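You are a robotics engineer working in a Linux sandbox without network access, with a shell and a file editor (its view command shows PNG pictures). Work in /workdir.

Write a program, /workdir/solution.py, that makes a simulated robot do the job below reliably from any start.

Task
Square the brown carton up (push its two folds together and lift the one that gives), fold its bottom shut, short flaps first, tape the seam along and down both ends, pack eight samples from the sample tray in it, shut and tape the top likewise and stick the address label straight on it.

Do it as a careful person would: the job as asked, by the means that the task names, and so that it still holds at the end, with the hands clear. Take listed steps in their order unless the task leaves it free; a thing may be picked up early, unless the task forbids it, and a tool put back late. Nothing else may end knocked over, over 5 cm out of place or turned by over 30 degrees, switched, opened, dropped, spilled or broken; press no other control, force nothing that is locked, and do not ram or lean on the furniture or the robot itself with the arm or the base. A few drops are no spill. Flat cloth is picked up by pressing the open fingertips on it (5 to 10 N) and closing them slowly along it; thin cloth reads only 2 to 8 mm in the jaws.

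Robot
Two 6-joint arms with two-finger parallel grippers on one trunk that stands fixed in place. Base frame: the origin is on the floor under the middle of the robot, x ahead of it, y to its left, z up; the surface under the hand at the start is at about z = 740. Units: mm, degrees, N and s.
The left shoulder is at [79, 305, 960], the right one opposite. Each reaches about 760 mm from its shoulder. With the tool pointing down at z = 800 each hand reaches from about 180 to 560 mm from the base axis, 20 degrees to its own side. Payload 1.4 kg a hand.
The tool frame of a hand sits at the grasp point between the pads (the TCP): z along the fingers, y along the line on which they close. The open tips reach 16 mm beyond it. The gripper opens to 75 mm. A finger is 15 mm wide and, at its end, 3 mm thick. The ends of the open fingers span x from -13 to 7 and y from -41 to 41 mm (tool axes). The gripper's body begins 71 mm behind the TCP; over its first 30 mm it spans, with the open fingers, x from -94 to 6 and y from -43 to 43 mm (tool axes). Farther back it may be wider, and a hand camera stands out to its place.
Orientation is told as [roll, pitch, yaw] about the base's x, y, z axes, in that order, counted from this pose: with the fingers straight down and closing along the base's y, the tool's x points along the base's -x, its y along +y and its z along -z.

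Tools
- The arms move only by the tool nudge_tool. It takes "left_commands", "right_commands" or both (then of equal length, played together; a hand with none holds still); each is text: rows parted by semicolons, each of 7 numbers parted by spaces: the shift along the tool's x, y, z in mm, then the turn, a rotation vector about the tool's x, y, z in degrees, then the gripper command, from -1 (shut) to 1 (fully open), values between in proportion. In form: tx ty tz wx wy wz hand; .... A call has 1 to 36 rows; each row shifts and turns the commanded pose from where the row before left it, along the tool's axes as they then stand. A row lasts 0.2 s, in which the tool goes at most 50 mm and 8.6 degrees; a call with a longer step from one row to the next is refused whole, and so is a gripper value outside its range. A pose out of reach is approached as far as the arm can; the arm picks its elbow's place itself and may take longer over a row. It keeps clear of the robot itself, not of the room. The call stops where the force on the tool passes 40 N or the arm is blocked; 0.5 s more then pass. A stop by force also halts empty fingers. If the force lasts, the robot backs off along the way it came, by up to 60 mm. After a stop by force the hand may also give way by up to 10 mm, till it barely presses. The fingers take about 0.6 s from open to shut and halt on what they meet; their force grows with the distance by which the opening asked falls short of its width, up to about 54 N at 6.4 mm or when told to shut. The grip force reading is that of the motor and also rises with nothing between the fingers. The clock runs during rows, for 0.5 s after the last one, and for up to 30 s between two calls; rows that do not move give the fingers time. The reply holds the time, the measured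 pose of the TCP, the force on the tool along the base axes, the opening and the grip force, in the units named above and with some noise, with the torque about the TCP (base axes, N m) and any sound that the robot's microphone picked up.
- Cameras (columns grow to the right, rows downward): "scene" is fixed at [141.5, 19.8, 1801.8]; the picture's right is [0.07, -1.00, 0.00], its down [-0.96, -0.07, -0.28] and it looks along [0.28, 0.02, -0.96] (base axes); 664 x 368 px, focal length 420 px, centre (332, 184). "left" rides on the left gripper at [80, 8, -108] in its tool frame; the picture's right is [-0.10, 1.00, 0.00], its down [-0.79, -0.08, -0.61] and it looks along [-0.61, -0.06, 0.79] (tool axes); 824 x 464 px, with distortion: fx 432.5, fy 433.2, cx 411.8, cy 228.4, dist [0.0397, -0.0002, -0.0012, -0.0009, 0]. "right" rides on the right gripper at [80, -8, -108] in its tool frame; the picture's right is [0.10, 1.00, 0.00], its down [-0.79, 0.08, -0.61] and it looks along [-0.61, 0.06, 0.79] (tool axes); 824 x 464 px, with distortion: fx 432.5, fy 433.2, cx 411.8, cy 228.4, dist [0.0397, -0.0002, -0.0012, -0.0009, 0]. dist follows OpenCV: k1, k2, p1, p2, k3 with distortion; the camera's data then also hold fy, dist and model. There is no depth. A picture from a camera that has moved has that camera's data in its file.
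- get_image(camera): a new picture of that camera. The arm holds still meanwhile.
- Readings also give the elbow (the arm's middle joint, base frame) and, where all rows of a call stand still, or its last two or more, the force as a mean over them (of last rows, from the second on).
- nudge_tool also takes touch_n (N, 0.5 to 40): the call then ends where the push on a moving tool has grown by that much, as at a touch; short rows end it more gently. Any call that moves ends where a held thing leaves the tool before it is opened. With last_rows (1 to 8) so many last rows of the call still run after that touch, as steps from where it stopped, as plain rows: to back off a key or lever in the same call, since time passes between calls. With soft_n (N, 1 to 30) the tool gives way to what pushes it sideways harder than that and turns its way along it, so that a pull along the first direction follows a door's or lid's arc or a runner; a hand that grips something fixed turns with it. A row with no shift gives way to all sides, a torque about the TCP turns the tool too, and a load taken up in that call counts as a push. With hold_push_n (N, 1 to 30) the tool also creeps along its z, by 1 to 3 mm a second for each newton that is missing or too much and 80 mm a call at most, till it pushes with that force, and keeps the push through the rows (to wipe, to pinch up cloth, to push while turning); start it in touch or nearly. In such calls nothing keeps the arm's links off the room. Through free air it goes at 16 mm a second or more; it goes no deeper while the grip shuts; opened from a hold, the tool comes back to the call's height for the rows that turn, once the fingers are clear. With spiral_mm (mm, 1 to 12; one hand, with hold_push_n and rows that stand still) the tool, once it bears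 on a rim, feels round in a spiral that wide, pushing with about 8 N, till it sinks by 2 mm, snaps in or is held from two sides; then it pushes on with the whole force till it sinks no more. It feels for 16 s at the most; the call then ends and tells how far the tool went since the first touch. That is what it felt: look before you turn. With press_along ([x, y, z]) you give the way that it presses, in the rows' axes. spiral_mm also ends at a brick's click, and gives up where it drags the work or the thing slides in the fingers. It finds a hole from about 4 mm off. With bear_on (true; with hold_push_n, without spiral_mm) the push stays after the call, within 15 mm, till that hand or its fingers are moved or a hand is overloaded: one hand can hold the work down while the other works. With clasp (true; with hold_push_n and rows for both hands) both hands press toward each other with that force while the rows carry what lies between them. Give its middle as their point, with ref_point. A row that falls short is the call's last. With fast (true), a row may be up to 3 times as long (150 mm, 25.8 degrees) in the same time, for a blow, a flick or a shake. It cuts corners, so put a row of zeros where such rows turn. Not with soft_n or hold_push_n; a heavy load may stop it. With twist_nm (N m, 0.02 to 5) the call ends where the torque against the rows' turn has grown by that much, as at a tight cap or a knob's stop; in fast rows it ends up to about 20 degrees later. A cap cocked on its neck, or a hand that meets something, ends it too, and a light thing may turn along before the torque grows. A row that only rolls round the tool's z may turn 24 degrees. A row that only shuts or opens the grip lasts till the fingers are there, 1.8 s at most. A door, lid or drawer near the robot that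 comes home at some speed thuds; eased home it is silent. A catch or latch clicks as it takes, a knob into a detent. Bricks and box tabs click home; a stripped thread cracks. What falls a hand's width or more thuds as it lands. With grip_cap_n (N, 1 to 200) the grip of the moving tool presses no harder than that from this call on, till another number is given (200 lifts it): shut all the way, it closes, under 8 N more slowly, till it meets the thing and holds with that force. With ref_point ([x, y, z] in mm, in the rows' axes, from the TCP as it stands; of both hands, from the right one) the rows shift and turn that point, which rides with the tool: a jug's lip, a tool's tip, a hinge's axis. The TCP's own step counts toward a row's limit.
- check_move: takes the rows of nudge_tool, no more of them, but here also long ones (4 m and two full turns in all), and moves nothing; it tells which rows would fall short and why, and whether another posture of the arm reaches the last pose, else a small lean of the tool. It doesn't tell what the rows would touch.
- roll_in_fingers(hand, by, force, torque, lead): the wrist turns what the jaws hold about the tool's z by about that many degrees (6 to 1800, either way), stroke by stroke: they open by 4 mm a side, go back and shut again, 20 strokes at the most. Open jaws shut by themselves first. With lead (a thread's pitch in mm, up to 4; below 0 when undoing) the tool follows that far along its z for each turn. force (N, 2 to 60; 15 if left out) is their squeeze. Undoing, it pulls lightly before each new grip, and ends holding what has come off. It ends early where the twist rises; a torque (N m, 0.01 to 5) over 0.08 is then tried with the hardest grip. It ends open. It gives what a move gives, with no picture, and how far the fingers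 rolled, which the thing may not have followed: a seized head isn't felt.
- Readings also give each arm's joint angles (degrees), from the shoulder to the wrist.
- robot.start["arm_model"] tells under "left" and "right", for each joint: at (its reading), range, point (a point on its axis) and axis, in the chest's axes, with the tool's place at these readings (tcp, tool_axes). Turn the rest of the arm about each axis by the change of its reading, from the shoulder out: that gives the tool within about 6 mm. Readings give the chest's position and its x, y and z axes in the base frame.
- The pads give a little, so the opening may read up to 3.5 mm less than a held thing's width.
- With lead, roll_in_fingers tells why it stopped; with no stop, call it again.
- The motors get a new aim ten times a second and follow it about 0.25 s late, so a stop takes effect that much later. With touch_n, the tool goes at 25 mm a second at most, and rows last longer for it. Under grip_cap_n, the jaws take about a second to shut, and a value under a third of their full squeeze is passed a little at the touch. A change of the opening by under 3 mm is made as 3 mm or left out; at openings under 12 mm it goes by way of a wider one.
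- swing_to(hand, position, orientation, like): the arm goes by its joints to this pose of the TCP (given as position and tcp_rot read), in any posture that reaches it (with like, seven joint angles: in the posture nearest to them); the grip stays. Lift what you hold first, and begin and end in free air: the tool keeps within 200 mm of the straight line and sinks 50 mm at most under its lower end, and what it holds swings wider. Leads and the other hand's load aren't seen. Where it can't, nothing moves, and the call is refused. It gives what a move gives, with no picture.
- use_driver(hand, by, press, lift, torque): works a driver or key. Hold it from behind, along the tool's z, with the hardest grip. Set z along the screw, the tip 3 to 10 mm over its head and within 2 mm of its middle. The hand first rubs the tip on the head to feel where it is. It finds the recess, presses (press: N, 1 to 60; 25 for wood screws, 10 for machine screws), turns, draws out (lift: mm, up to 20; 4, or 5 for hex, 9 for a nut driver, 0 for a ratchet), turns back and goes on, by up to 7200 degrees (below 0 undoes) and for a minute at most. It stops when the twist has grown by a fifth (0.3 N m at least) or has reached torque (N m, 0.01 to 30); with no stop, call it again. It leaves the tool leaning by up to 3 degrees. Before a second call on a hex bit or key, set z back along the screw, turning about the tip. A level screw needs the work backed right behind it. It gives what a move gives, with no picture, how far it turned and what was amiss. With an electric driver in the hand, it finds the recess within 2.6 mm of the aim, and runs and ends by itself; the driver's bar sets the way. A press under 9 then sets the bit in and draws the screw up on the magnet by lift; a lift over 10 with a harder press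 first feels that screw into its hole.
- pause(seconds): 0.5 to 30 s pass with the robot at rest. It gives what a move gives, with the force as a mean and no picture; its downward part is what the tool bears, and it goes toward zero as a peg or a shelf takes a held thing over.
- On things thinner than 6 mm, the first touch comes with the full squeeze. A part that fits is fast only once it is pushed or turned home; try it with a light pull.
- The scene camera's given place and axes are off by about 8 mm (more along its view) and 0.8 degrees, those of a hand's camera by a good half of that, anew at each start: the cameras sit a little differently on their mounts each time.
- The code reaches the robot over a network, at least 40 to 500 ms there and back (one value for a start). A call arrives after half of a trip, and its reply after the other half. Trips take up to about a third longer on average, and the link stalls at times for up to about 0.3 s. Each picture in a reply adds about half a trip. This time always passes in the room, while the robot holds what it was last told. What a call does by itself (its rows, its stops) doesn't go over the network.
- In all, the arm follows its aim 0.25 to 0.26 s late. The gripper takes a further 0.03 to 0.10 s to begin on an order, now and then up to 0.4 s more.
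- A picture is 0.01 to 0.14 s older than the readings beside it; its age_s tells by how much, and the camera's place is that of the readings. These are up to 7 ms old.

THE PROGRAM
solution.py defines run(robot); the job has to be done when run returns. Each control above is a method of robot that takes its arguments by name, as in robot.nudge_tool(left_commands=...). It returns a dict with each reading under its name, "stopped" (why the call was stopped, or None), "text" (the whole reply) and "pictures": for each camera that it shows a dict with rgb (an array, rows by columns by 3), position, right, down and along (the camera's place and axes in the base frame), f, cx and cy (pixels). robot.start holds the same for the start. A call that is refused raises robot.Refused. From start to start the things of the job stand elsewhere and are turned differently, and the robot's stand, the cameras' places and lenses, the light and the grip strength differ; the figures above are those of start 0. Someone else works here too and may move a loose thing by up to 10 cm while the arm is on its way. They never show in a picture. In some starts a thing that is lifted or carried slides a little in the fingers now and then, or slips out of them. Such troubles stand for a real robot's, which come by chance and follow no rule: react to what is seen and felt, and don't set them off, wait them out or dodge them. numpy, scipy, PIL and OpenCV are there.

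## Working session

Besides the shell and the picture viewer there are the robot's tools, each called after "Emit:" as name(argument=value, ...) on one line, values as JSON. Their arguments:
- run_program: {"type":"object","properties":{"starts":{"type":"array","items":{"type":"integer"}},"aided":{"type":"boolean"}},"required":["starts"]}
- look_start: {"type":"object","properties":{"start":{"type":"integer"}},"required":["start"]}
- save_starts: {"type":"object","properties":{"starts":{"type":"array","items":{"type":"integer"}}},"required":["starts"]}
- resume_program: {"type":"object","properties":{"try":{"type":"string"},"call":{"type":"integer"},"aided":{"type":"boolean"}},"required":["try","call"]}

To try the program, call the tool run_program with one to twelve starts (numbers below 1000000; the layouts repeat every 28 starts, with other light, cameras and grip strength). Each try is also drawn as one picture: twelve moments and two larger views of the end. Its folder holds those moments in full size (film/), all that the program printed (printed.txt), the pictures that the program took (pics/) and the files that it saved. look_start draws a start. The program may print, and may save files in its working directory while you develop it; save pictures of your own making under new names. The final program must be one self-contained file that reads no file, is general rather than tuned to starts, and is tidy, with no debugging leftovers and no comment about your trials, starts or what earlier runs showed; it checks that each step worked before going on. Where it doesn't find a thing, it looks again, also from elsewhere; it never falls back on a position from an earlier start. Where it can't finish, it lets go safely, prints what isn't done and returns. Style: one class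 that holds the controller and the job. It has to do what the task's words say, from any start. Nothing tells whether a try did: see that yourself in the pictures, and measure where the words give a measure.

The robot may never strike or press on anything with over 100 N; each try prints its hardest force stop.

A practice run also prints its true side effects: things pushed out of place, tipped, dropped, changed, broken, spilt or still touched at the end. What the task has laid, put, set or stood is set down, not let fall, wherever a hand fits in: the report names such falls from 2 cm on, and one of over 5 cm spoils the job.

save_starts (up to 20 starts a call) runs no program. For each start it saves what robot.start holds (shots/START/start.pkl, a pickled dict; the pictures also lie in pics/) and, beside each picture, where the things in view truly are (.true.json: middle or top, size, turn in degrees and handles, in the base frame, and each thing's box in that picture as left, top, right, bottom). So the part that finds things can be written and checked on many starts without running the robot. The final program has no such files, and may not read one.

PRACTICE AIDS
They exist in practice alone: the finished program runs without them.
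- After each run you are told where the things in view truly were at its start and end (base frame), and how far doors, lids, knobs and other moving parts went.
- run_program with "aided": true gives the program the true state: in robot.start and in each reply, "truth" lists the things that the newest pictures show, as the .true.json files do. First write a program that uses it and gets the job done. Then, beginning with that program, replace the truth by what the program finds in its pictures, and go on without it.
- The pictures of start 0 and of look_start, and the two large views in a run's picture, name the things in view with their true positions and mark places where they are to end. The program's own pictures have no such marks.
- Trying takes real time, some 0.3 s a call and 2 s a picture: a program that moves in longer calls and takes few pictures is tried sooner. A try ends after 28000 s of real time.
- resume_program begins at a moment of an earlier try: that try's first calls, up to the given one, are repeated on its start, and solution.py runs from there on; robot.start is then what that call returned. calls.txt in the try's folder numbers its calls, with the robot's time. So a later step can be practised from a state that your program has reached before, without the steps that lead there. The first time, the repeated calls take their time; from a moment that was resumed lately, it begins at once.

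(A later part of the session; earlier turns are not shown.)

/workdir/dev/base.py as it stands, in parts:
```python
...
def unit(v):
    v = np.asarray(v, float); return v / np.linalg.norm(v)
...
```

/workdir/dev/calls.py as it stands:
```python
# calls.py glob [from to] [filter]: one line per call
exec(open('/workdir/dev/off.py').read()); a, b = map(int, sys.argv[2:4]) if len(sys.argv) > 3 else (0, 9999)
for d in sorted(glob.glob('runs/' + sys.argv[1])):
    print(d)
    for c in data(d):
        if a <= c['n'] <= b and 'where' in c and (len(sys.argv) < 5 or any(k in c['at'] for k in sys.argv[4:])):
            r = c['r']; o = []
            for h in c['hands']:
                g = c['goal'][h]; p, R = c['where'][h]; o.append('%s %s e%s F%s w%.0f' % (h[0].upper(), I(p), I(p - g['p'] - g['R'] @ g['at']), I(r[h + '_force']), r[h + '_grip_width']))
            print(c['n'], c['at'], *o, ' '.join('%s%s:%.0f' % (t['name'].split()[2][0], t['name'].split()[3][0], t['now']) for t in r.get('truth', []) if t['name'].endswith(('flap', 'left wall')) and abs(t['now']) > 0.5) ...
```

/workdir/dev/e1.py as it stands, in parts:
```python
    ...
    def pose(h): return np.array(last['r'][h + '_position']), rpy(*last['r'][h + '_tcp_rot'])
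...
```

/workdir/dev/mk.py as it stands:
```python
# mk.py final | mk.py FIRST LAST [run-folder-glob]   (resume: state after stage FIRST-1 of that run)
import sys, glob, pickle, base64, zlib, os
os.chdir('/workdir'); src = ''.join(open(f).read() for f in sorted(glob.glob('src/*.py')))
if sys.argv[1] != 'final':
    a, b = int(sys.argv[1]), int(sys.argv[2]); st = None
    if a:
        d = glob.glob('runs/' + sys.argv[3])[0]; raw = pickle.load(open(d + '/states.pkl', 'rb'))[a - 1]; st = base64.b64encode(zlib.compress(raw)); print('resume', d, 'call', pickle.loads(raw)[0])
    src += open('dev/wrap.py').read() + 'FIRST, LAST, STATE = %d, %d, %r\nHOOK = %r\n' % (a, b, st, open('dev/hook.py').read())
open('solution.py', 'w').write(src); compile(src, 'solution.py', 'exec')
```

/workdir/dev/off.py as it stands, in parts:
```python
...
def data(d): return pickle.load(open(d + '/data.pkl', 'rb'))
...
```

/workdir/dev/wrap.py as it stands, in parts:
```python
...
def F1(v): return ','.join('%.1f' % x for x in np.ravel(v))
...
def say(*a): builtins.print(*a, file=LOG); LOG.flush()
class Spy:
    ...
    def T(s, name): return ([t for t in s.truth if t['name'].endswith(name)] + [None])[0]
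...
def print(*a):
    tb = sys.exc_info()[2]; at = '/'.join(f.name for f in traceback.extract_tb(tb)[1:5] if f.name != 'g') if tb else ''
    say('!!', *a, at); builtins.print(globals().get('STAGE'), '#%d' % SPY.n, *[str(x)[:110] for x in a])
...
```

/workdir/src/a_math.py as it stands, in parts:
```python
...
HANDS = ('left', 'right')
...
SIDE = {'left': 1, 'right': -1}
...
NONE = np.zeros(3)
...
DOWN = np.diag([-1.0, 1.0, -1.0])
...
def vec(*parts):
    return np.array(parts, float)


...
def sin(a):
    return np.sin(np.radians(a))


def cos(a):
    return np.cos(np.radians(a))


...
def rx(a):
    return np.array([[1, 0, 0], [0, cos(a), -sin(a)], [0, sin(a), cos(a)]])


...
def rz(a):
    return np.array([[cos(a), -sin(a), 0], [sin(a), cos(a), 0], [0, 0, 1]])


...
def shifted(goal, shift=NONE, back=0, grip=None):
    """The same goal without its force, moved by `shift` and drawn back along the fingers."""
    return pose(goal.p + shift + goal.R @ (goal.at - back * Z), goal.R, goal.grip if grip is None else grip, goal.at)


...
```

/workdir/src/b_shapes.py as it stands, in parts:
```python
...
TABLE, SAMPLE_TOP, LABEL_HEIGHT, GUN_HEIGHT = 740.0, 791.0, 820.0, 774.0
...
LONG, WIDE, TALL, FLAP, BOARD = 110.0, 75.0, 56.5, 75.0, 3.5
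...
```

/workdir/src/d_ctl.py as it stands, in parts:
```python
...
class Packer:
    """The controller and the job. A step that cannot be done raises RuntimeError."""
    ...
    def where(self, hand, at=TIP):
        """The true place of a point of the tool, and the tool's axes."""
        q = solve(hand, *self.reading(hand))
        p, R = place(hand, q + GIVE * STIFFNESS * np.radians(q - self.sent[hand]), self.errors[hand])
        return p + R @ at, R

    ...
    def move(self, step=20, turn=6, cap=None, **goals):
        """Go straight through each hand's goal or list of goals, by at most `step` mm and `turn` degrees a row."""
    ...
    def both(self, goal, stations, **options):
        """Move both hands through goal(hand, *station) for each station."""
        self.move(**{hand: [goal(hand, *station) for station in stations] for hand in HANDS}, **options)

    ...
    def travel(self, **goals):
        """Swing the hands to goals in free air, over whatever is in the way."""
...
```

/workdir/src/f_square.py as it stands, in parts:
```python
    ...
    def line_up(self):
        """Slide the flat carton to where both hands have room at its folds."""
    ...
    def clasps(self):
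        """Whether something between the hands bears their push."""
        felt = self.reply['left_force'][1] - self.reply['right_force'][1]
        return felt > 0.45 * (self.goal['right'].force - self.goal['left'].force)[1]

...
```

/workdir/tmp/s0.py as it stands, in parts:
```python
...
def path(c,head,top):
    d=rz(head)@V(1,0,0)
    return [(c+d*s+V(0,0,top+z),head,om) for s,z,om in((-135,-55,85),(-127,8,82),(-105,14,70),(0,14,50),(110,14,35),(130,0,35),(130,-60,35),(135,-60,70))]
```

```bash
cd /workdir && python3 dev/calls.py '094_start563880' 71 136 ; python3 dev/calls.py '094_start794409' 71 82; python3 dev/calls.py '094_start794409' 123 132; python3 dev/calls.py '094_start794409' 175 186; python3 dev/calls.py '093_start563880' 71 84;  python3 dev/calls.py '093_start794409' 71 84
```

```text
runs/094_start563880
71 mv:65 L 445,288,770 e2,2,1 F0,0,0 w0 R 449,-109,771 e-2,-1,2 F0,0,2 w0 lw:2 
72 mv:65 L 445,285,741 e0,1,2 F-2,1,10 w0 R 451,-104,742 e-2,0,3 F-2,-3,12 w0 lw:2 
73 mv:65 L 445,284,742 e-1,0,-2 F1,1,-1 w0 R 452,-105,748 e-1,0,-2 F-2,0,0 w0 lw:2 
74 mv:65 L 443,272,743 e-3,-2,-1 F2,9,-2 w0 R 452,-94,751 e-1,1,-2 F-2,-11,1 w0 lw:2 
75 mv:65 L 447,273,744 e2,-1,1 F-3,18,0 w0 R 453,-92,756 e1,3,-2 F2,-17,0 w0 lw:2 
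76 mv:65 L 447,273,744 e2,-2,1 F2,18,-1 w0 R 453,-92,767 e1,2,-4 F0,-19,-1 w0 lw:2 
77 mv:65 L 445,276,742 e0,1,-2 F-3,15,0 w0 R 451,-87,792 e-1,0,-4 F3,-14,0 w0 lw:2 
78 mv:65 L 446,279,742 e1,4,-1 F-2,11,0 w0 R 450,-78,823 e-2,-10,-7 F2,-14,2 w0 lw:2 
79 mv:65 L 447,281,744 e1,66,0 F-2,1,3 w0 R 436,-68,880 e-14,-89,-10 F3,1,0 w0 lw:2 stopped in row 12 (left hand): the force on the tool passed its limit at 42 N (t
80 mv:65 L 444,273,742 e0,-4,1 F2,2,7 w8 R 447,-61,884 e4,5,4 F-3,-2,0 w8 lw:2 
81 mv:65 L 342,303,974 e2,-1,-5 F2,0,0 w8  
82 anchor:586 L 341,304,977 e0,0,-1 F-2,1,-2 w8  
83 mv:65 R 344,-291,975 e-4,6,-6 F2,1,2 w8 lw:2 
84 anchor:586 R 348,-296,982 e0,1,1 F-3,0,-2 w8 lw:2 
85 mv:65 L 380,246,1006 e1,0,-1 F-2,0,-2 w74 R 423,-64,1009 e2,1,0 F-3,-1,-1 w75 lw:2 
89 mv:65 L 321,211,991 e-1,-1,0 F2,0,1 w74 R 356,-52,992 e-1,0,-2 F2,2,1 w75 lw:2 
93 mv:65 L 357,403,964 e-2,-1,0 F-2,-1,-2 w74 R 342,-277,966 e1,-1,0 F-3,-1,-1 w75  
96 mv:65 L 409,429,962 e0,1,1 F-4,-1,-1 w74 R 400,-277,965 e1,-1,2 F-3,0,-1 w75  
99 mv:65 L 467,456,955 e8,4,0 F-4,-2,-2 w74 R 457,-279,960 e1,-1,2 F2,0,1 w75  
102 mv:65 L 501,473,944 e-1,0,1 F-4,-1,-1 w74 R 507,-281,952 e-1,-1,2 F-5,1,0 w75  
105 mv:65 L 382,226,934 e0,1,-1 F1,0,0 w74 R 415,-88,936 e1,0,-1 F4,1,1 w75 lw:2 
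109 mv:65 L 323,193,919 e0,-1,-1 F1,-1,0 w74 R 350,-72,921 e0,1,-1 F2,2,0 w75 lw:2 
113 mv:65 L 446,185,781 e-1,-1,1 F1,0,1 w30 R 446,-34,784 e1,0,4 F0,0,1 w30 lw:2 
114 mv:65 L 436,196,778 e-1,0,-2 F3,-1,-1 w30 R 439,-26,778 e2,-2,-2 F1,0,-1 w30 lw:2 
115 mv:65 L 383,225,933 e1,0,-2 F0,-1,-1 w75 R 415,-87,936 e0,1,-1 F2,1,1 w75 lw:2 
119 mv:65 L 322,195,917 e-1,1,-2 F1,-1,0 w75 R 351,-72,922 e0,1,0 F2,1,0 w75 lw:2 
123 mv:65 L 444,279,770 e1,2,1 F0,1,0 w0 R 443,-117,773 e2,0,4 F-1,-1,2 w0 lw:2 
124 mv:65 L 446,275,741 e1,1,2 F3,2,14 w0 R 445,-113,743 e1,1,4 F2,0,13 w0 lw:2 
125 mv:65 L 445,274,742 e0,0,-2 F2,0,-1 w0 R 444,-113,747 e0,1,-2 F3,1,-1 w0 lw:2 
126 mv:65 L 444,264,743 e-1,-1,0 F3,10,-2 w0 R 446,-103,751 e2,2,-1 F-2,-10,-1 w0 lw:2 
127 mv:65 L 447,263,743 e2,-2,0 F2,19,-1 w0 R 444,-102,754 e1,3,-3 F2,-20,-1 w0 lw:2 
128 mv:65 L 447,263,742 e2,-2,-1 F0,20,-1 w0 R 445,-101,766 e1,2,-4 F1,-19,0 w0 lw:2 
129 mv:65 L 446,266,742 e1,1,-1 F-3,13,-1 w0 R 445,-96,792 e1,0,-3 F0,-15,0 w0 lw:2 
130 mv:65 L 446,268,741 e1,3,-2 F-3,12,2 w0 R 444,-89,824 e0,-10,-6 F-2,-16,3 w0 lw:2 
131 mv:65 L 446,266,740 e1,51,-3 F3,24,24 w0 R 421,-70,886 e-23,-91,-3 F-4,-27,9 w0 lw:2 
132 mv:65 L 446,454,931 e1,-1,0 F-4,-1,-1 w0 rt:1 lw:2 bb:-1 
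133 mv:65 R 445,106,838 e1,-1,-3 F4,3,-1 w0 bb:-1 rt:1 lw:2 
134 squeeze:962 bb:-1 rt:1 lw:2 
135 mv:65 R 445,-58,885 e2,0,-3 F4,1,0 w0 lw:2 
136 mv:65 R 446,-57,926 e3,1,-2 F-4,-1,-2 w0 lw:2 
runs/094_start794409
71 mv:65 L 444,276,771 e0,2,2 F-2,0,1 w0 R 445,-119,771 e-1,1,2 F0,0,1 w0 lw:2 
72 mv:65 L 446,272,742 e0,1,3 F3,3,15 w0 R 448,-116,742 e0,1,3 F-2,-1,13 w0 lw:2 
73 mv:65 L 444,271,743 e-2,-1,-2 F1,1,0 w0 R 447,-116,747 e-2,0,-2 F2,1,-1 w0 lw:2 
74 mv:65 L 445,261,744 e-1,-2,0 F0,10,0 w0 R 449,-106,753 e0,1,1 F-3,-9,0 w0 lw:2 
75 mv:65 L 446,260,744 e0,-3,0 F2,20,1 w0 R 449,-105,757 e0,2,-1 F-2,-18,0 w0 lw:2 
76 mv:65 L 447,260,744 e1,-3,0 F-2,18,1 w0 R 447,-104,765 e-1,1,-5 F-2,-19,-1 w0 lw:2 
77 mv:65 L 446,262,742 e0,0,-2 F3,14,2 w0 R 448,-100,793 e-1,-2,-3 F-1,-18,1 w0 lw:2 
78 mv:65 L 446,265,742 e0,3,-2 F0,11,1 w0 R 446,-92,822 e-2,-12,-9 F-2,-16,2 w0 lw:2 
79 mv:65 L 448,271,744 e1,79,0 F1,2,3 w0 R 424,-88,870 e-24,-86,-20 F4,1,0 w0 lw:2 stopped in row 10 (left hand): the force on the tool passed its limit at 42 N (t
80 mv:65 L 444,260,743 e0,-7,2 F4,2,6 w8 R 443,-80,874 e3,4,1 F0,1,-1 w8 lw:2 
81 mv:65 L 356,298,980 e1,0,-1 F1,-1,2 w8  
82 anchor:586 L 356,297,980 e1,0,-1 F0,0,0 w8  
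runs/094_start794409
123 mv:65 L 442,268,769 e0,1,0 F0,0,0 w0 R 443,-129,770 e0,-2,0 F0,0,1 w0 lw:2 
124 mv:65 L 446,265,742 e2,1,3 F-1,1,13 w0 R 448,-124,742 e2,0,3 F3,0,14 w0 lw:2 
125 mv:65 L 446,265,744 e1,1,-1 F1,1,-1 w0 R 445,-125,746 e-1,0,-2 F-1,1,0 w0 lw:2 
126 mv:65 L 446,253,744 e2,-1,0 F-1,10,0 w0 R 445,-113,752 e-1,2,1 F-3,-10,1 w0 lw:2 
127 mv:65 L 446,252,745 e2,-2,0 F-4,18,0 w0 R 447,-112,756 e1,2,0 F-2,-20,-1 w0 lw:2 
128 mv:65 L 448,252,745 e4,-3,1 F0,19,0 w0 R 447,-112,766 e2,1,-3 F0,-19,-1 w0 lw:2 
129 mv:65 L 448,255,744 e4,1,0 F2,15,1 w0 R 445,-107,792 e0,-1,-2 F-1,-16,0 w0 lw:2 
130 mv:65 L 447,259,742 e3,4,-2 F0,13,0 w0 R 443,-99,824 e-3,-10,-5 F-1,-16,2 w0 lw:2 
131 mv:65 L 448,261,745 e3,70,1 F1,1,3 w0 R 422,-94,875 e-24,-91,-14 F3,2,0 w0 lw:2 stopped in row 11 (left hand): the force on the tool passed its limit at 44 N (t
132 mv:65 L 444,253,743 e0,-4,1 F1,1,5 w8 R 439,-85,878 e2,6,1 F0,1,0 w8 lw:2 
runs/094_start794409
175 mv:65 L 441,271,773 e2,3,4 F-1,0,0 w0 R 437,-127,770 e-1,-1,1 F0,0,0 w0 lw:2 
176 mv:65 L 441,266,742 e0,2,3 F1,3,14 w0 R 439,-124,742 e0,0,3 F-1,-2,10 w0 lw:2 
177 mv:65 L 440,266,743 e-1,1,-2 F0,1,0 w0 R 438,-123,749 e-1,0,-2 F0,0,-2 w0 lw:2 
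178 mv:65 L 441,254,745 e0,-2,1 F-1,10,-1 w0 R 440,-112,754 e0,2,-1 F1,-10,0 w0 lw:2 
179 mv:65 L 441,253,744 e0,-2,0 F-2,18,-1 w0 R 440,-111,759 e1,2,0 F2,-18,0 w0 lw:5 
180 mv:65 L 441,253,745 e0,-3,0 F1,20,-2 w0 R 441,-111,771 e1,1,-2 F0,-19,0 w0 lw:9 
181 mv:65 L 442,255,745 e1,-1,0 F-3,12,0 w0 R 441,-104,797 e1,2,-1 F1,-13,1 w0 lw:20 
182 mv:65 L 441,256,744 e0,0,0 F-2,12,1 w0 R 441,-85,832 e2,2,0 F-1,-12,3 w0 lw:35 
183 mv:65 L 443,187,747 e2,-4,2 F-2,4,0 w0 R 435,-10,894 e-5,-6,1 F-3,-7,0 w0 lw:104 lt:2 
184 mv:65 L 443,444,933 e1,-2,0 F-4,-2,-2 w0  
185 mv:65 R 441,87,856 e1,4,12 F-2,-3,8 w0  
186 squeeze:962  
runs/093_start563880
71 mv:65 L 445,289,769 e2,2,0 F0,0,1 w0 R 454,-108,771 e-1,-2,2 F-1,1,2 w0 lw:2 
72 mv:65 L 445,286,741 e0,1,2 F2,0,10 w0 R 456,-104,742 e0,-1,3 F-2,-2,12 w0 lw:2 
73 mv:65 L 446,285,745 e1,0,0 F-2,-2,0 w0 R 456,-104,748 e-1,0,-2 F-1,-1,-1 w0 lw:2 
74 mv:65 L 443,273,742 e-2,-2,-1 F2,10,0 w0 R 457,-93,752 e0,1,-1 F5,-9,-2 w0 lw:2 
75 mv:65 L 445,273,743 e-1,-2,0 F-1,18,-1 w0 R 458,-91,758 e2,3,0 F-2,-18,0 w0 lw:6 
76 mv:65 L 445,273,743 e0,-2,0 F-2,17,-1 w0 R 459,-89,769 e2,3,-2 F1,-18,0 w0 lw:11 
77 mv:65 L 445,275,742 e0,0,-2 F2,15,1 w0 R 458,-82,794 e1,4,-2 F0,-15,2 w0 lw:19 
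78 mv:65 L 445,277,742 e0,1,-1 F-2,10,0 w0 R 457,-64,830 e1,4,-2 F1,-11,3 w0 lw:34 
79 mv:65 L 448,212,744 e1,-3,1 F2,4,-3 w0 R 451,21,892 e-2,1,1 F1,-3,4 w0 lw:108 lt:1 
80 mv:65 L 437,463,930 e-2,-2,-2 F-2,-1,0 w0  
81 mv:65 R 453,107,857 e2,1,14 F0,-4,14 w0  
82 squeeze:962  
83 mv:65 R 455,-59,888 e0,-1,-1 F4,2,0 w0  
84 mv:65 R 455,-58,931 e0,-1,1 F-1,0,-1 w0  
runs/093_start794409
71 mv:65 L 445,278,772 e-1,2,3 F0,0,1 w0 R 444,-116,771 e0,2,2 F0,0,2 w0 lw:2 
72 mv:65 L 448,275,742 e0,1,3 F3,1,13 w0 R 446,-113,742 e-1,1,3 F-1,-1,11 w0 lw:2 
73 mv:65 L 447,273,744 e-1,0,-1 F2,1,-1 w0 R 444,-114,747 e-2,1,-3 F0,0,-1 w0 lw:2 
74 mv:65 L 446,262,746 e-2,-2,2 F0,9,0 w0 R 447,-104,752 e0,2,-1 F3,-10,-1 w0 lw:2 
75 mv:65 L 448,262,744 e0,-2,0 F-1,18,-1 w0 R 447,-102,756 e0,3,-2 F2,-17,-1 w0 lw:4 
76 mv:65 L 448,263,744 e0,-2,0 F1,20,0 w0 R 446,-101,767 e0,2,-4 F-1,-18,1 w0 lw:9 
77 mv:65 L 448,264,744 e0,-1,0 F0,13,-1 w0 R 446,-95,793 e0,2,-3 F0,-14,0 w0 lw:19 
78 mv:65 L 447,265,744 e-1,1,0 F-3,10,1 w0 R 446,-76,828 e0,2,-3 F1,-12,3 w0 lw:34 
79 mv:65 L 450,191,746 e2,-3,2 F-2,4,-1 w0 R 444,-1,891 e-3,-1,1 F-4,-6,2 w0 lw:107 lt:3 
80 mv:65 L 448,453,933 e-1,-2,1 F-1,-1,0 w0  
81 mv:65 R 447,86,856 e0,0,14 F2,-3,15 w0  
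82 squeeze:962  
83 mv:65 R 445,-79,886 e-1,0,-3 F1,1,0 w0  
84 mv:65 R 445,-77,926 e-1,1,-3 F3,1,0 w0  
```

```bash
cd /workdir && cp dev/hook.py dev/hook_pack.py && cp dev/hook0.py dev/hook.py && cat >> dev/hook.py <<'E'
def lw(): t = SPY.T('left wall'); return t['now'] if t else 180 - SPY.T('back wall')['now']
globals()['lw'] = lw
def trial(self, low, raised):
    M, side = rz(self.carton.heading + 90), SIDE.get
    fold = self.carton.middle * vec(1, 1, 0) + M @ vec(-10, LONG + WIDE * cos(2), TABLE)
    floor = dict.fromkeys(HANDS, 0)
    def tip(hand, y, z, lean=20, force=NONE):
        return pose(fold + M @ vec(0, y, z + floor[hand]), M @ rx(-side(hand) * lean) @ DOWN, 0, vec(-2, -3 * side(hand), 16), M @ force)
    def beside(hand, z, force=0):
        return tip(hand, side(hand) * (LONG + WIDE + 9) - LONG - WIDE, z, 16 + 4 * side(hand), -force * Z)
    def pushing(hand, corner, force):
        if hand == 'left': return tip(hand, 0, low, 20 + corner / 10, -force * Y)
        notch = vec(0, -2 * LONG - 2 * WIDE * cos(corner), 2 * WIDE * sin(corner))
        return tip(hand, notch[1], notch[2] + BOARD + raised, 20, -force * unit(notch))
    if self.grip['left']: self.travel(**{hand: beside(hand, 30) for hand in HANDS})
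    self.both(beside, [(10,), (0,), (-1, 6)], step=6)
    floor = {hand: self.where(hand, self.goal[hand].at)[0][2] - TABLE for hand in HANDS}
    self.move(left=beside('left', 1 + low), right=beside('right', 8.5 + raised))
    z = lambda: [self.where(h, self.goal[h].at)[0][2] - TABLE - floor[h] for h in HANDS]
    out = ['L%.1f R%.1f' % (low, raised), 'rest %.1f' % lw(), 'z', F1(z())]
    self.both(pushing, [(2, 2)], step=4); out += [F1(z())]
    for st in ((3.2, 10), (5, 12), (5, 16), (5, 20), (8, 20), (8, 26), (8, 31)):
        self.both(pushing, [st], step=4); out += ['%.1f' % lw()]
        if lw() > 4 or not self.clasps(): out += ['@', st, 'clasps', self.clasps()]; break
    say(*out)
    self.both(pushing, [(4, 8), (2.5, 2)], step=4); self.both(beside, [(8,), (20,)], step=6)
def sweep(self):
    self.line_up()
    for low in (2, 0.3, 3.7):
        for raised in (-2.5, -0.8, 0.9, 2.6, 4.3):
            trial(self, low, raised)
        self.both(lambda h, z: shifted(self.goal[h], z * Z), [(30,)]); self.line_up()
globals()['trial'] = trial
Packer.square_up = sweep
E
python3 dev/mk.py 0 1
```

```text
(no output)
```

Emit:
run_program(starts=[794409,563880], aided=true)

```text
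start 794409: the program ran to its end; ended at 434 s after 228 calls; force stops 0; side effects: none; picture: runs/095_start794409/film.png
truly, at the start (base frame, mm): brown carton middle [489.0, 149.0, 742.0], turned -98.0 degrees; sample middle [513.0, 385.0, 768.0], turned -86.0 degrees; brown carton inside top [440.0, 156.0, 818.0], turned -98.0 degrees; sample middle [505.0, 469.0, 768.0], turned -93.0 degrees; sample middle [591.0, 393.0, 768.0], turned -72.0 degrees; sample middle [427.0, 461.0, 768.0], turned -82.0 degrees; sample middle [583.0, 477.0, 768.0], turned -79.0 degrees; sample middle [350.0, 453.0, 768.0], turned -96.0 degrees; sample middle [358.0, 370.0, 768.0], turned -89.0 degrees; sample middle [436.0, 378.0, 768.0], turned -75.0 degrees; address label middle [485.0, -364.0, 820.0], turned -90.0 degrees; brown carton back bottom flap middle [376.0, 13.0, 751.0], turned to 0.0 degrees (shut 90.0, open 0.0); brown carton right bottom flap middle [375.0, -22.0, 744.0], turned to -0.0 degrees (shut 90.0, open 0.0); brown carton front bottom flap middle [396.0, 162.0, 742.0], turned to 0.0 degrees (shut 90.0, open 0.0); brown carton back wall middle [469.0, 1.0, 751.0], turned to 178.0 degrees (shut 90.0, open 0.0); sample tray middle [470.0, 423.0, 746.0], turned -84.0 degrees
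truly, at the end (base frame, mm): brown carton middle [454.0, 150.0, 742.0], turned -89.0 degrees; sample middle [513.0, 385.0, 768.0], turned -86.0 degrees; brown carton inside top [404.0, 150.0, 818.0], turned -89.0 degrees; sample middle [505.0, 469.0, 768.0], turned -93.0 degrees; sample middle [591.0, 393.0, 768.0], turned -72.0 degrees; sample middle [427.0, 461.0, 768.0], turned -82.0 degrees; sample middle [583.0, 477.0, 768.0], turned -79.0 degrees; sample middle [350.0, 453.0, 768.0], turned -96.0 degrees; sample middle [358.0, 370.0, 768.0], turned -89.0 degrees; sample middle [436.0, 378.0, 768.0], turned -75.0 degrees; address label middle [485.0, -364.0, 820.0], turned -90.0 degrees; brown carton left bottom flap middle [363.0, 184.0, 748.0], turned to 0.1 degrees (shut 90.0, open 0.0); brown carton front bottom flap middle [360.0, 149.0, 742.0], turned to 0.1 degrees (shut 90.0, open 0.0); brown carton back bottom flap middle [361.0, -1.0, 751.0], turned to 0.0 degrees (shut 90.0, open 0.0); brown carton left wall middle [453.0, 185.0, 748.0], turned to 2.0 degrees (shut 90.0, open 0.0); brown carton right wall middle [455.0, -35.0, 744.0], turned to 2.0 degrees (shut 90.0, open 0.0)
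truly, parts that move: brown carton back bottom flap turns from 90 (shut) to 0 (open) degrees: 0 at the start, 0 to 0 on the way, 0 at the end; brown carton right bottom flap turns from 90 (shut) to 0 (open) degrees: -0 at the start, -0 to -0 on the way, -0 at the end; brown carton front bottom flap turns from 90 (shut) to 0 (open) degrees: 0 at the start, 0 to 0.1 on the way, 0.1 at the end; brown carton back wall turns from 90 (shut) to 0 (open) degrees: 178 at the start, 171.3 to 178 on the way, 178 at the end; brown carton left bottom flap turns from 90 (shut) to 0 (open) degrees: 0 at the start, 0 to 0.1 on the way, 0.1 at the end; brown carton left wall turns from 90 (shut) to 0 (open) degrees: 2 at the start, 2 to 8.7 on the way, 2 at the end; brown carton left top flap turns from 90 (shut) to 0 (open) degrees: 0 at the start, 0 to 0 on the way, 0 at the end; brown carton front top flap turns from 90 (shut) to 0 (open) degrees: 0 at the start, 0 to 0 on the way, 0 at the end
1 #228 done

start 563880: the program ran to its end; ended at 467 s after 299 calls; force stops 0; side effects: fs carton left is still touched; picture: runs/095_start563880/film.png
truly, at the start (base frame, mm): brown carton middle [512.0, 198.0, 742.0], turned -78.0 degrees; sample middle [667.0, 436.0, 768.0], turned -71.0 degrees; brown carton inside top [463.0, 188.0, 818.0], turned -78.0 degrees; sample middle [435.0, 407.0, 768.0], turned -88.0 degrees; sample middle [512.0, 417.0, 768.0], turned -74.0 degrees; sample middle [657.0, 519.0, 768.0], turned -78.0 degrees; sample middle [425.0, 490.0, 768.0], turned -95.0 degrees; sample middle [580.0, 509.0, 768.0], turned -92.0 degrees; sample middle [590.0, 426.0, 768.0], turned -85.0 degrees; sample middle [502.0, 500.0, 768.0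], turned -81.0 degrees; address label middle [535.0, -364.0, 820.0], turned -90.0 degrees; brown carton back bottom flap middle [451.0, 32.0, 751.0], turned to 0.0 degrees (shut 90.0, open 0.0); brown carton right bottom flap middle [462.0, -1.0, 744.0], turned to -0.0 degrees (shut 90.0, open 0.0); brown carton front bottom flap middle [420.0, 179.0, 742.0], turned to 0.0 degrees (shut 90.0, open 0.0); brown carton left bottom flap middle [417.0, 214.0, 748.0], turned to 0.0 degrees (shut 90.0, open 0.0); brown carton back wall middle [543.0, 52.0, 751.0], turned to 178.0 degrees (shut 90.0, open 0.0)
truly, at the end (base frame, mm): brown carton middle [471.0, 144.0, 742.0], turned -90.0 degrees; sample middle [667.0, 436.0, 768.0], turned -71.0 degrees; brown carton inside top [421.0, 144.0, 819.0], turned -90.0 degrees; sample middle [435.0, 407.0, 768.0], turned -88.0 degrees; sample middle [512.0, 417.0, 768.0], turned -74.0 degrees; sample middle [657.0, 519.0, 768.0], turned -78.0 degrees; sample middle [425.0, 490.0, 768.0], turned -95.0 degrees; sample middle [580.0, 509.0, 768.0], turned -92.0 degrees; sample middle [590.0, 426.0, 768.0], turned -85.0 degrees; sample middle [502.0, 500.0, 768.0], turned -81.0 degrees; address label middle [535.0, -364.0, 820.0], turned -90.0 degrees; brown carton right wall middle [471.0, -41.0, 744.0], turned to 2.0 degrees (shut 90.0, open 0.0); brown carton left wall middle [471.0, 179.0, 749.0], turned to 2.0 degrees (shut 90.0, open 0.0); brown carton right bottom flap middle [381.0, -41.0, 744.0], turned to 0.1 degrees (shut 90.0, open 0.0); brown carton back wall middle [471.0, -6.0, 751.0], turned to 178.0 degrees (shut 90.0, open 0.0); brown carton left bottom flap middle [381.0, 179.0, 749.0], turned to 0.1 degrees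 (shut 90.0, open 0.0)
truly, parts that move: brown carton back bottom flap turns from 90 (shut) to 0 (open) degrees: 0 at the start, 0 to 0.2 on the way, 0.2 at the end; brown carton right bottom flap turns from 90 (shut) to 0 (open) degrees: -0 at the start, -0 to 0.1 on the way, 0.1 at the end; brown carton front bottom flap turns from 90 (shut) to 0 (open) degrees: 0 at the start, 0 to 0.1 on the way, 0 at the end; brown carton left bottom flap turns from 90 (shut) to 0 (open) degrees: 0 at the start, 0 to 0.1 on the way, 0.1 at the end; brown carton back wall turns from 90 (shut) to 0 (open) degrees: 178 at the start, 170.8 to 178 on the way, 178 at the end; brown carton left wall turns from 90 (shut) to 0 (open) degrees: 2 at the start, 2 to 9.2 on the way, 2 at the end; brown carton left top flap turns from 90 (shut) to 0 (open) degrees: 0 at the start, 0 to 0.1 on the way, 0.1 at the end; brown carton front top flap turns from 90 (shut) to 0 (open) degrees: 0 at the start, 0 to 0 on the way, 0 at the end
1 #134 Mishap: stopped in row 2 (left hand): the arm was blocked (hand on something outside); the commanded pose is n
1 #188 Mishap: stopped in row 2 (left hand): the arm was blocked (hand on something outside); the commanded pose is n
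1 #242 Mishap: stopped in row 2 (left hand): the arm was blocked; the commanded pose is now the measured one
1 #296 Mishap: stopped in row 2 (left hand): the arm was blocked (hand on something outside); the commanded pose is n
1 #296 FAIL #296 RuntimeError('a step failed time and again') [('attempt', 1365)]
```

```bash
cd /workdir && for d in runs/095_*; do cut -c1-170 $d/log.txt; done
```

```text
== 0 survey #0 t0
gun 517.7,-214.0,0.8 label 528.0,-360.5,0.3 corr -142,353
== 1 sweep #60 t89
#64 carton 518,130,746 hd -77.8 cor 2.0 0,0,0,0 ok 0.91/3 | T ('512,198,742', -78.0) lb:0 bb:0 fb:0 lw:2
#70 carton 458,88,746 hd -89.4 cor 2.0 0,0,0,0 ok 0.96/3 | T ('468,158,742', -90.0) lb:0 bb:0 fb:0 lw:2
L2.0 R-2.5 rest 2.0 z 1.0,5.4 1.2,6.0 2.0 2.0 2.0 2.0 2.0 9.2 @ (8, 26) clasps True
L2.0 R-0.8 rest 2.0 z 0.7,4.5 0.6,7.1 2.0 2.7 5.6 @ (5, 16) clasps True
L2.0 R0.9 rest 2.0 z 2.1,6.5 2.7,9.1 2.0 2.0 5.1 @ (5, 16) clasps True
L2.0 R2.6 rest 2.0 z 0.6,9.9 0.5,9.9 2.0 2.0 5.9 @ (5, 16) clasps True
L2.0 R4.3 rest 2.0 z 1.5,10.3 2.0,12.1 2.0 @ (3.2, 10) clasps False
#117 carton 467,63,746 hd -88.5 cor 2.0 0,0,0,0 ok 0.99/3 | T ('475,133,742', -89.0) bb:0 lb:0 fb:0 lw:2
#123 carton 455,79,746 hd -89.3 cor 2.0 0,0,0,0 ok 0.97/3 | T ('464,151,742', -89.0) lb:0 fb:0 bb:0 lw:2
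!! Mishap: stopped in row 2 (left hand): the arm was blocked (hand on something outside); the commanded pose is now the measured one sweep/trial/both/move
#147 carton 459,66,746 hd -88.9 cor 2.0 0,0,0,0 ok 0.96/3 | T ('468,137,742', -89.0) lb:0 bb:0 fb:0 lw:2
#159 around {'gun': ['518,-216,0'], 'label': ['528,-362,0'], 'sample': ['487,506,0', '410,496,0', '420,412,0', '641,526,0', '564,516,0', '575,432,0', '498,422,0', '651,44
#167 carton 459,66,746 hd -88.8 cor 2.0 0,0,0,0 ok 0.96/3 | T ('468,137,742', -89.0) lb:0 bb:0 fb:0 lw:2
#177 carton 454,79,746 hd -89.2 cor 2.0 0,0,0,0 ok 0.97/3 | T ('463,151,742', -90.0) lb:0 fb:0 bb:0 lw:2
!! Mishap: stopped in row 2 (left hand): the arm was blocked (hand on something outside); the commanded pose is now the measured one sweep/trial/both/move
#201 carton 459,67,746 hd -89.3 cor 2.0 0,0,0,0 ok 0.96/3 | T ('469,138,742', -90.0) lb:0 bb:0 fb:0 lw:2
#213 around {'gun': ['517,-214,1'], 'label': ['528,-360,0'], 'sample': ['499,421,0', '421,411,0', '410,495,0', '655,441,0', '489,505,0', '578,431,0', '644,524,0', '567,51
#221 carton 459,67,746 hd -89.4 cor 2.0 0,0,0,0 ok 0.96/3 | T ('469,138,742', -90.0) lb:0 bb:0 fb:0 lw:2
#231 carton 453,80,746 hd -89.5 cor 2.0 0,0,0,0 ok 0.96/3 | T ('463,151,742', -90.0) lb:0 fb:0 bb:0 lw:2
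!! Mishap: stopped in row 2 (left hand): the arm was blocked; the commanded pose is now the measured one sweep/trial/both/move
#255 carton 458,66,746 hd -89.0 cor 2.0 0,0,0,0 ok 0.98/3 | T ('468,137,742', -89.0) lb:0 bb:0 fb:0 lw:2
#267 around {'gun': ['518,-216,1'], 'label': ['528,-362,0'], 'sample': ['498,422,0', '410,495,0', '565,515,0', '421,412,0', '488,506,0', '576,432,0', '652,442,0', '642,52
#275 carton 459,66,746 hd -88.9 cor 2.0 0,0,0,0 ok 0.95/3 | T ('468,137,742', -89.0) lb:0 bb:0 fb:0 lw:2
#285 carton 454,78,746 hd -89.8 cor 2.0 0,0,0,0 ok 0.96/3 | T ('464,150,742', -90.0) lb:0 fb:0 bb:0 lw:2
!! Mishap: stopped in row 2 (left hand): the arm was blocked (hand on something outside); the commanded pose is now the measured one sweep/trial/both/move
!! FAIL #296 RuntimeError('a step failed time and again') [('attempt', 1365)] attempt
== 0 survey #0 t0
gun 474.2,-221.6,0.1 label 482.6,-368.3,-0.2 corr -150,311
== 1 sweep #60 t104
#64 carton 479,72,746 hd -98.4 cor 2.0 0,0,0,0 ok 1.00/3 | T ('489,149,742', -98.0) lb:0 bb:0 fb:0 lw:2
#70 carton 460,78,746 hd -89.5 cor 2.0 0,0,0,0 ok 0.95/3 | T ('459,156,742', -89.0) lb:0 fb:0 bb:0 lw:2
L2.0 R-2.5 rest 2.0 z 1.6,3.0 2.4,5.0 2.0 2.0 2.0 2.0 2.0 8.5 @ (8, 26) clasps True
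L2.0 R-0.8 rest 2.0 z 0.7,4.6 2.4,6.9 2.0 2.0 2.0 2.1 2.1 8.7 @ (8, 26) clasps True
L2.0 R0.9 rest 2.0 z 1.6,7.5 1.5,7.7 2.0 3.5 5.0 @ (5, 16) clasps True
L2.0 R2.6 rest 2.0 z 2.2,8.4 0.7,9.6 2.0 2.0 5.3 @ (5, 16) clasps True
L2.0 R4.3 rest 2.0 z 1.0,9.6 0.9,13.4 2.0 @ (3.2, 10) clasps False
#120 carton 469,49,746 hd -88.4 cor 2.0 0,0,0,0 ok 0.95/3 | T ('467,127,742', -88.0) bb:0 lb:0 fb:0 lw:2
#126 carton 457,70,746 hd -89.9 cor 2.0 0,0,0,0 ok 0.95/3 | T ('456,149,742', -89.0) lb:0 fb:0 bb:0 lw:2
L0.3 R-2.5 rest 2.0 z 0.4,3.4 0.5,5.9 2.0 2.0 2.0 2.0 2.0 8.6 @ (8, 26) clasps True
L0.3 R-0.8 rest 2.0 z 0.2,6.4 0.2,7.9 2.0 2.4 5.8 @ (5, 16) clasps True
L0.3 R0.9 rest 2.0 z 0.8,6.8 0.6,9.2 2.0 2.6 5.5 @ (5, 16) clasps True
L0.3 R2.6 rest 2.0 z 0.3,9.4 0.2,10.4 2.0 2.0 5.6 @ (5, 16) clasps True
L0.3 R4.3 rest 2.0 z 1.1,11.4 1.1,14.9 2.0 @ (3.2, 10) clasps False
#173 carton 466,43,746 hd -89.2 cor 2.0 0,0,0,0 ok 0.92/3 | T ('464,120,742', -89.0) bb:0 lb:0 fb:0 lw:2
#179 carton 455,71,746 hd -89.9 cor 2.0 0,0,0,0 ok 0.96/3 | T ('454,150,742', -89.0) lb:0 fb:0 bb:0 lw:2
L3.7 R-2.5 rest 2.0 z 1.5,5.1 2.8,8.0 2.0 2.0 4.2 @ (5, 16) clasps True
L3.7 R-0.8 rest 2.0 z 2.9,7.1 3.7,9.6 2.0 2.0 4.8 @ (5, 16) clasps True
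L3.7 R0.9 rest 2.0 z 3.0,9.9 3.5,10.3 2.0 2.0 2.0 5.3 @ (5, 20) clasps True
L3.7 R2.6 rest 2.0 z 2.9,11.2 3.8,14.3 2.0 @ (3.2, 10) clasps False
L3.7 R4.3 rest 2.0 z 4.6,14.6 4.6,15.7 2.0 @ (3.2, 10) clasps False
#222 carton 461,47,746 hd -89.1 cor 2.0 0,0,0,0 ok 0.96/3 | T ('460,124,742', -89.0) bb:0 lb:0 fb:0 lw:2
#228 carton 454,71,746 hd -90.0 cor 2.0 0,0,0,0 ok 0.95/3 | T ('454,150,742', -89.0) lb:0 fb:0 bb:0 lw:2
== done #228 t432
!! done 
```

```bash
cd /workdir; cat > dev/sq.py <<'E'
exec(open('/workdir/dev/off.py').read())
for g in sys.argv[1:]:
  for d in sorted(glob.glob('runs/'+g)):
    if not os.path.exists(d+'/data.pkl'): continue
    D=[c for c in data(d) if c['n']<200 and 'where' in c and len(c['hands'])==2 and c['goal']['left']['grip']==0]
    o=[]
    for c in D:
        f=-c['goal']['left']['force'][1]
        lag={h:c['where'][h][0]-c['goal'][h]['p']-c['goal'][h]['R']@c['goal'][h]['at'] for h in HANDS}
        T={t['name']:t for t in c['r'].get('truth',[])}; w=T.get('brown carton left wall'); w=w['now'] if w else 180-T.get('brown carton back wall',{'now':0})['now']
        if c['goal']['left']['force'][2]<-5.9 and abs(c['goal']['left']['force'][2]+6)<.1: fl={h:c['where'][h][0][2] for h in HANDS}
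        if 1.5<f<2.5: o.append('| z %.1f %.1f'%tuple(c['where'][h][0][2]-fl[h] for h in HANDS))
        if f>11 and abs(c['goal']['left']['force'][0])<3 and c['where']['left'][0][2]<760: o.append('%.0fN:%.0f(%.0f)'%(f,w,(lag['left']-lag['right'])[1]))
    print(d[5:],*o)
E
python3 dev/sq.py '089*' '091*' '093*' '094*'
```

```text
089_start67 20N:2(-7) 20N:2(-6) 15N:19(-5) 12N:35(-5)
089_start68 20N:4(-5) 20N:9(-4) 15N:18(-3) 12N:34(-2)
089_start70 20N:4(-5) 20N:8(-5) 15N:18(-3) 12N:34(-1)
089_start74 20N:3(-5) 20N:8(-4) 15N:19(-3) 12N:35(-3)
089_start76 20N:5(-6) 20N:10(-6) 15N:20(-4) 12N:36(-5)
089_start77 20N:5(-7) 20N:9(-7) 15N:19(-5) 12N:35(-4)
089_start80 20N:4(-7) 20N:9(-7) 15N:19(-5) 12N:34(-4)
089_start82 20N:4(-7) 20N:9(-6) 15N:19(-5) 12N:34(-4)
091_start56 20N:5(-7) 20N:10(-7) 15N:20(-5) 12N:35(-4)
091_start59 20N:5(-5) 20N:9(-5) 15N:19(-3) 12N:36(-4)
091_start63 20N:5(-6) 20N:10(-6) 15N:20(-4) 12N:36(-5)
091_start64 20N:4(-4) 20N:8(-3) 15N:19(-2) 12N:34(-1)
091_start66 20N:4(-6) 20N:8(-5) 15N:19(-5) 12N:34(-3)
091_start69 20N:5(-7) 20N:9(-6) 15N:19(-4) 12N:34(-3)
091_start75 20N:5(-9) 20N:10(-8) 15N:20(-7) 12N:35(-7)
091_start78 20N:2(-5) 20N:2(-4) 15N:2(1) 12N:2(14) 20N:4(-6) 20N:8(-5) 15N:18(-3) 12N:33(-1)
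091_start79 20N:4(-4) 20N:9(-4) 15N:19(-2) 12N:35(-2)
091_start83 20N:5(-7) 20N:9(-6) 15N:19(-4) 12N:34(-4)
093_start244170 20N:4(-6) 20N:9(-5) 15N:19(-3) 12N:35(-3)
093_start563880 20N:6(-5) 20N:11(-5) 15N:19(-4) 12N:34(-2)
093_start794409 20N:4(-5) 20N:9(-4) 15N:19(-2) 12N:34(-1)
094_start244170 20N:4(-5) 20N:9(-5) 15N:19(-3) 12N:34(-3)
094_start563880 20N:2(-4) 20N:2(-3) 15N:2(2) 12N:2(15) 20N:2(-5) 20N:2(-4) 15N:2(1) 12N:2(14)
094_start794409 20N:2(-5) 20N:2(-3) 15N:2(1) 12N:2(15) 20N:2(-5) 20N:2(-3) 15N:2(2) 12N:2(14) 20N:5(-5) 20N:9(-4) 15N:20(-3) 12N:35(-2)
```

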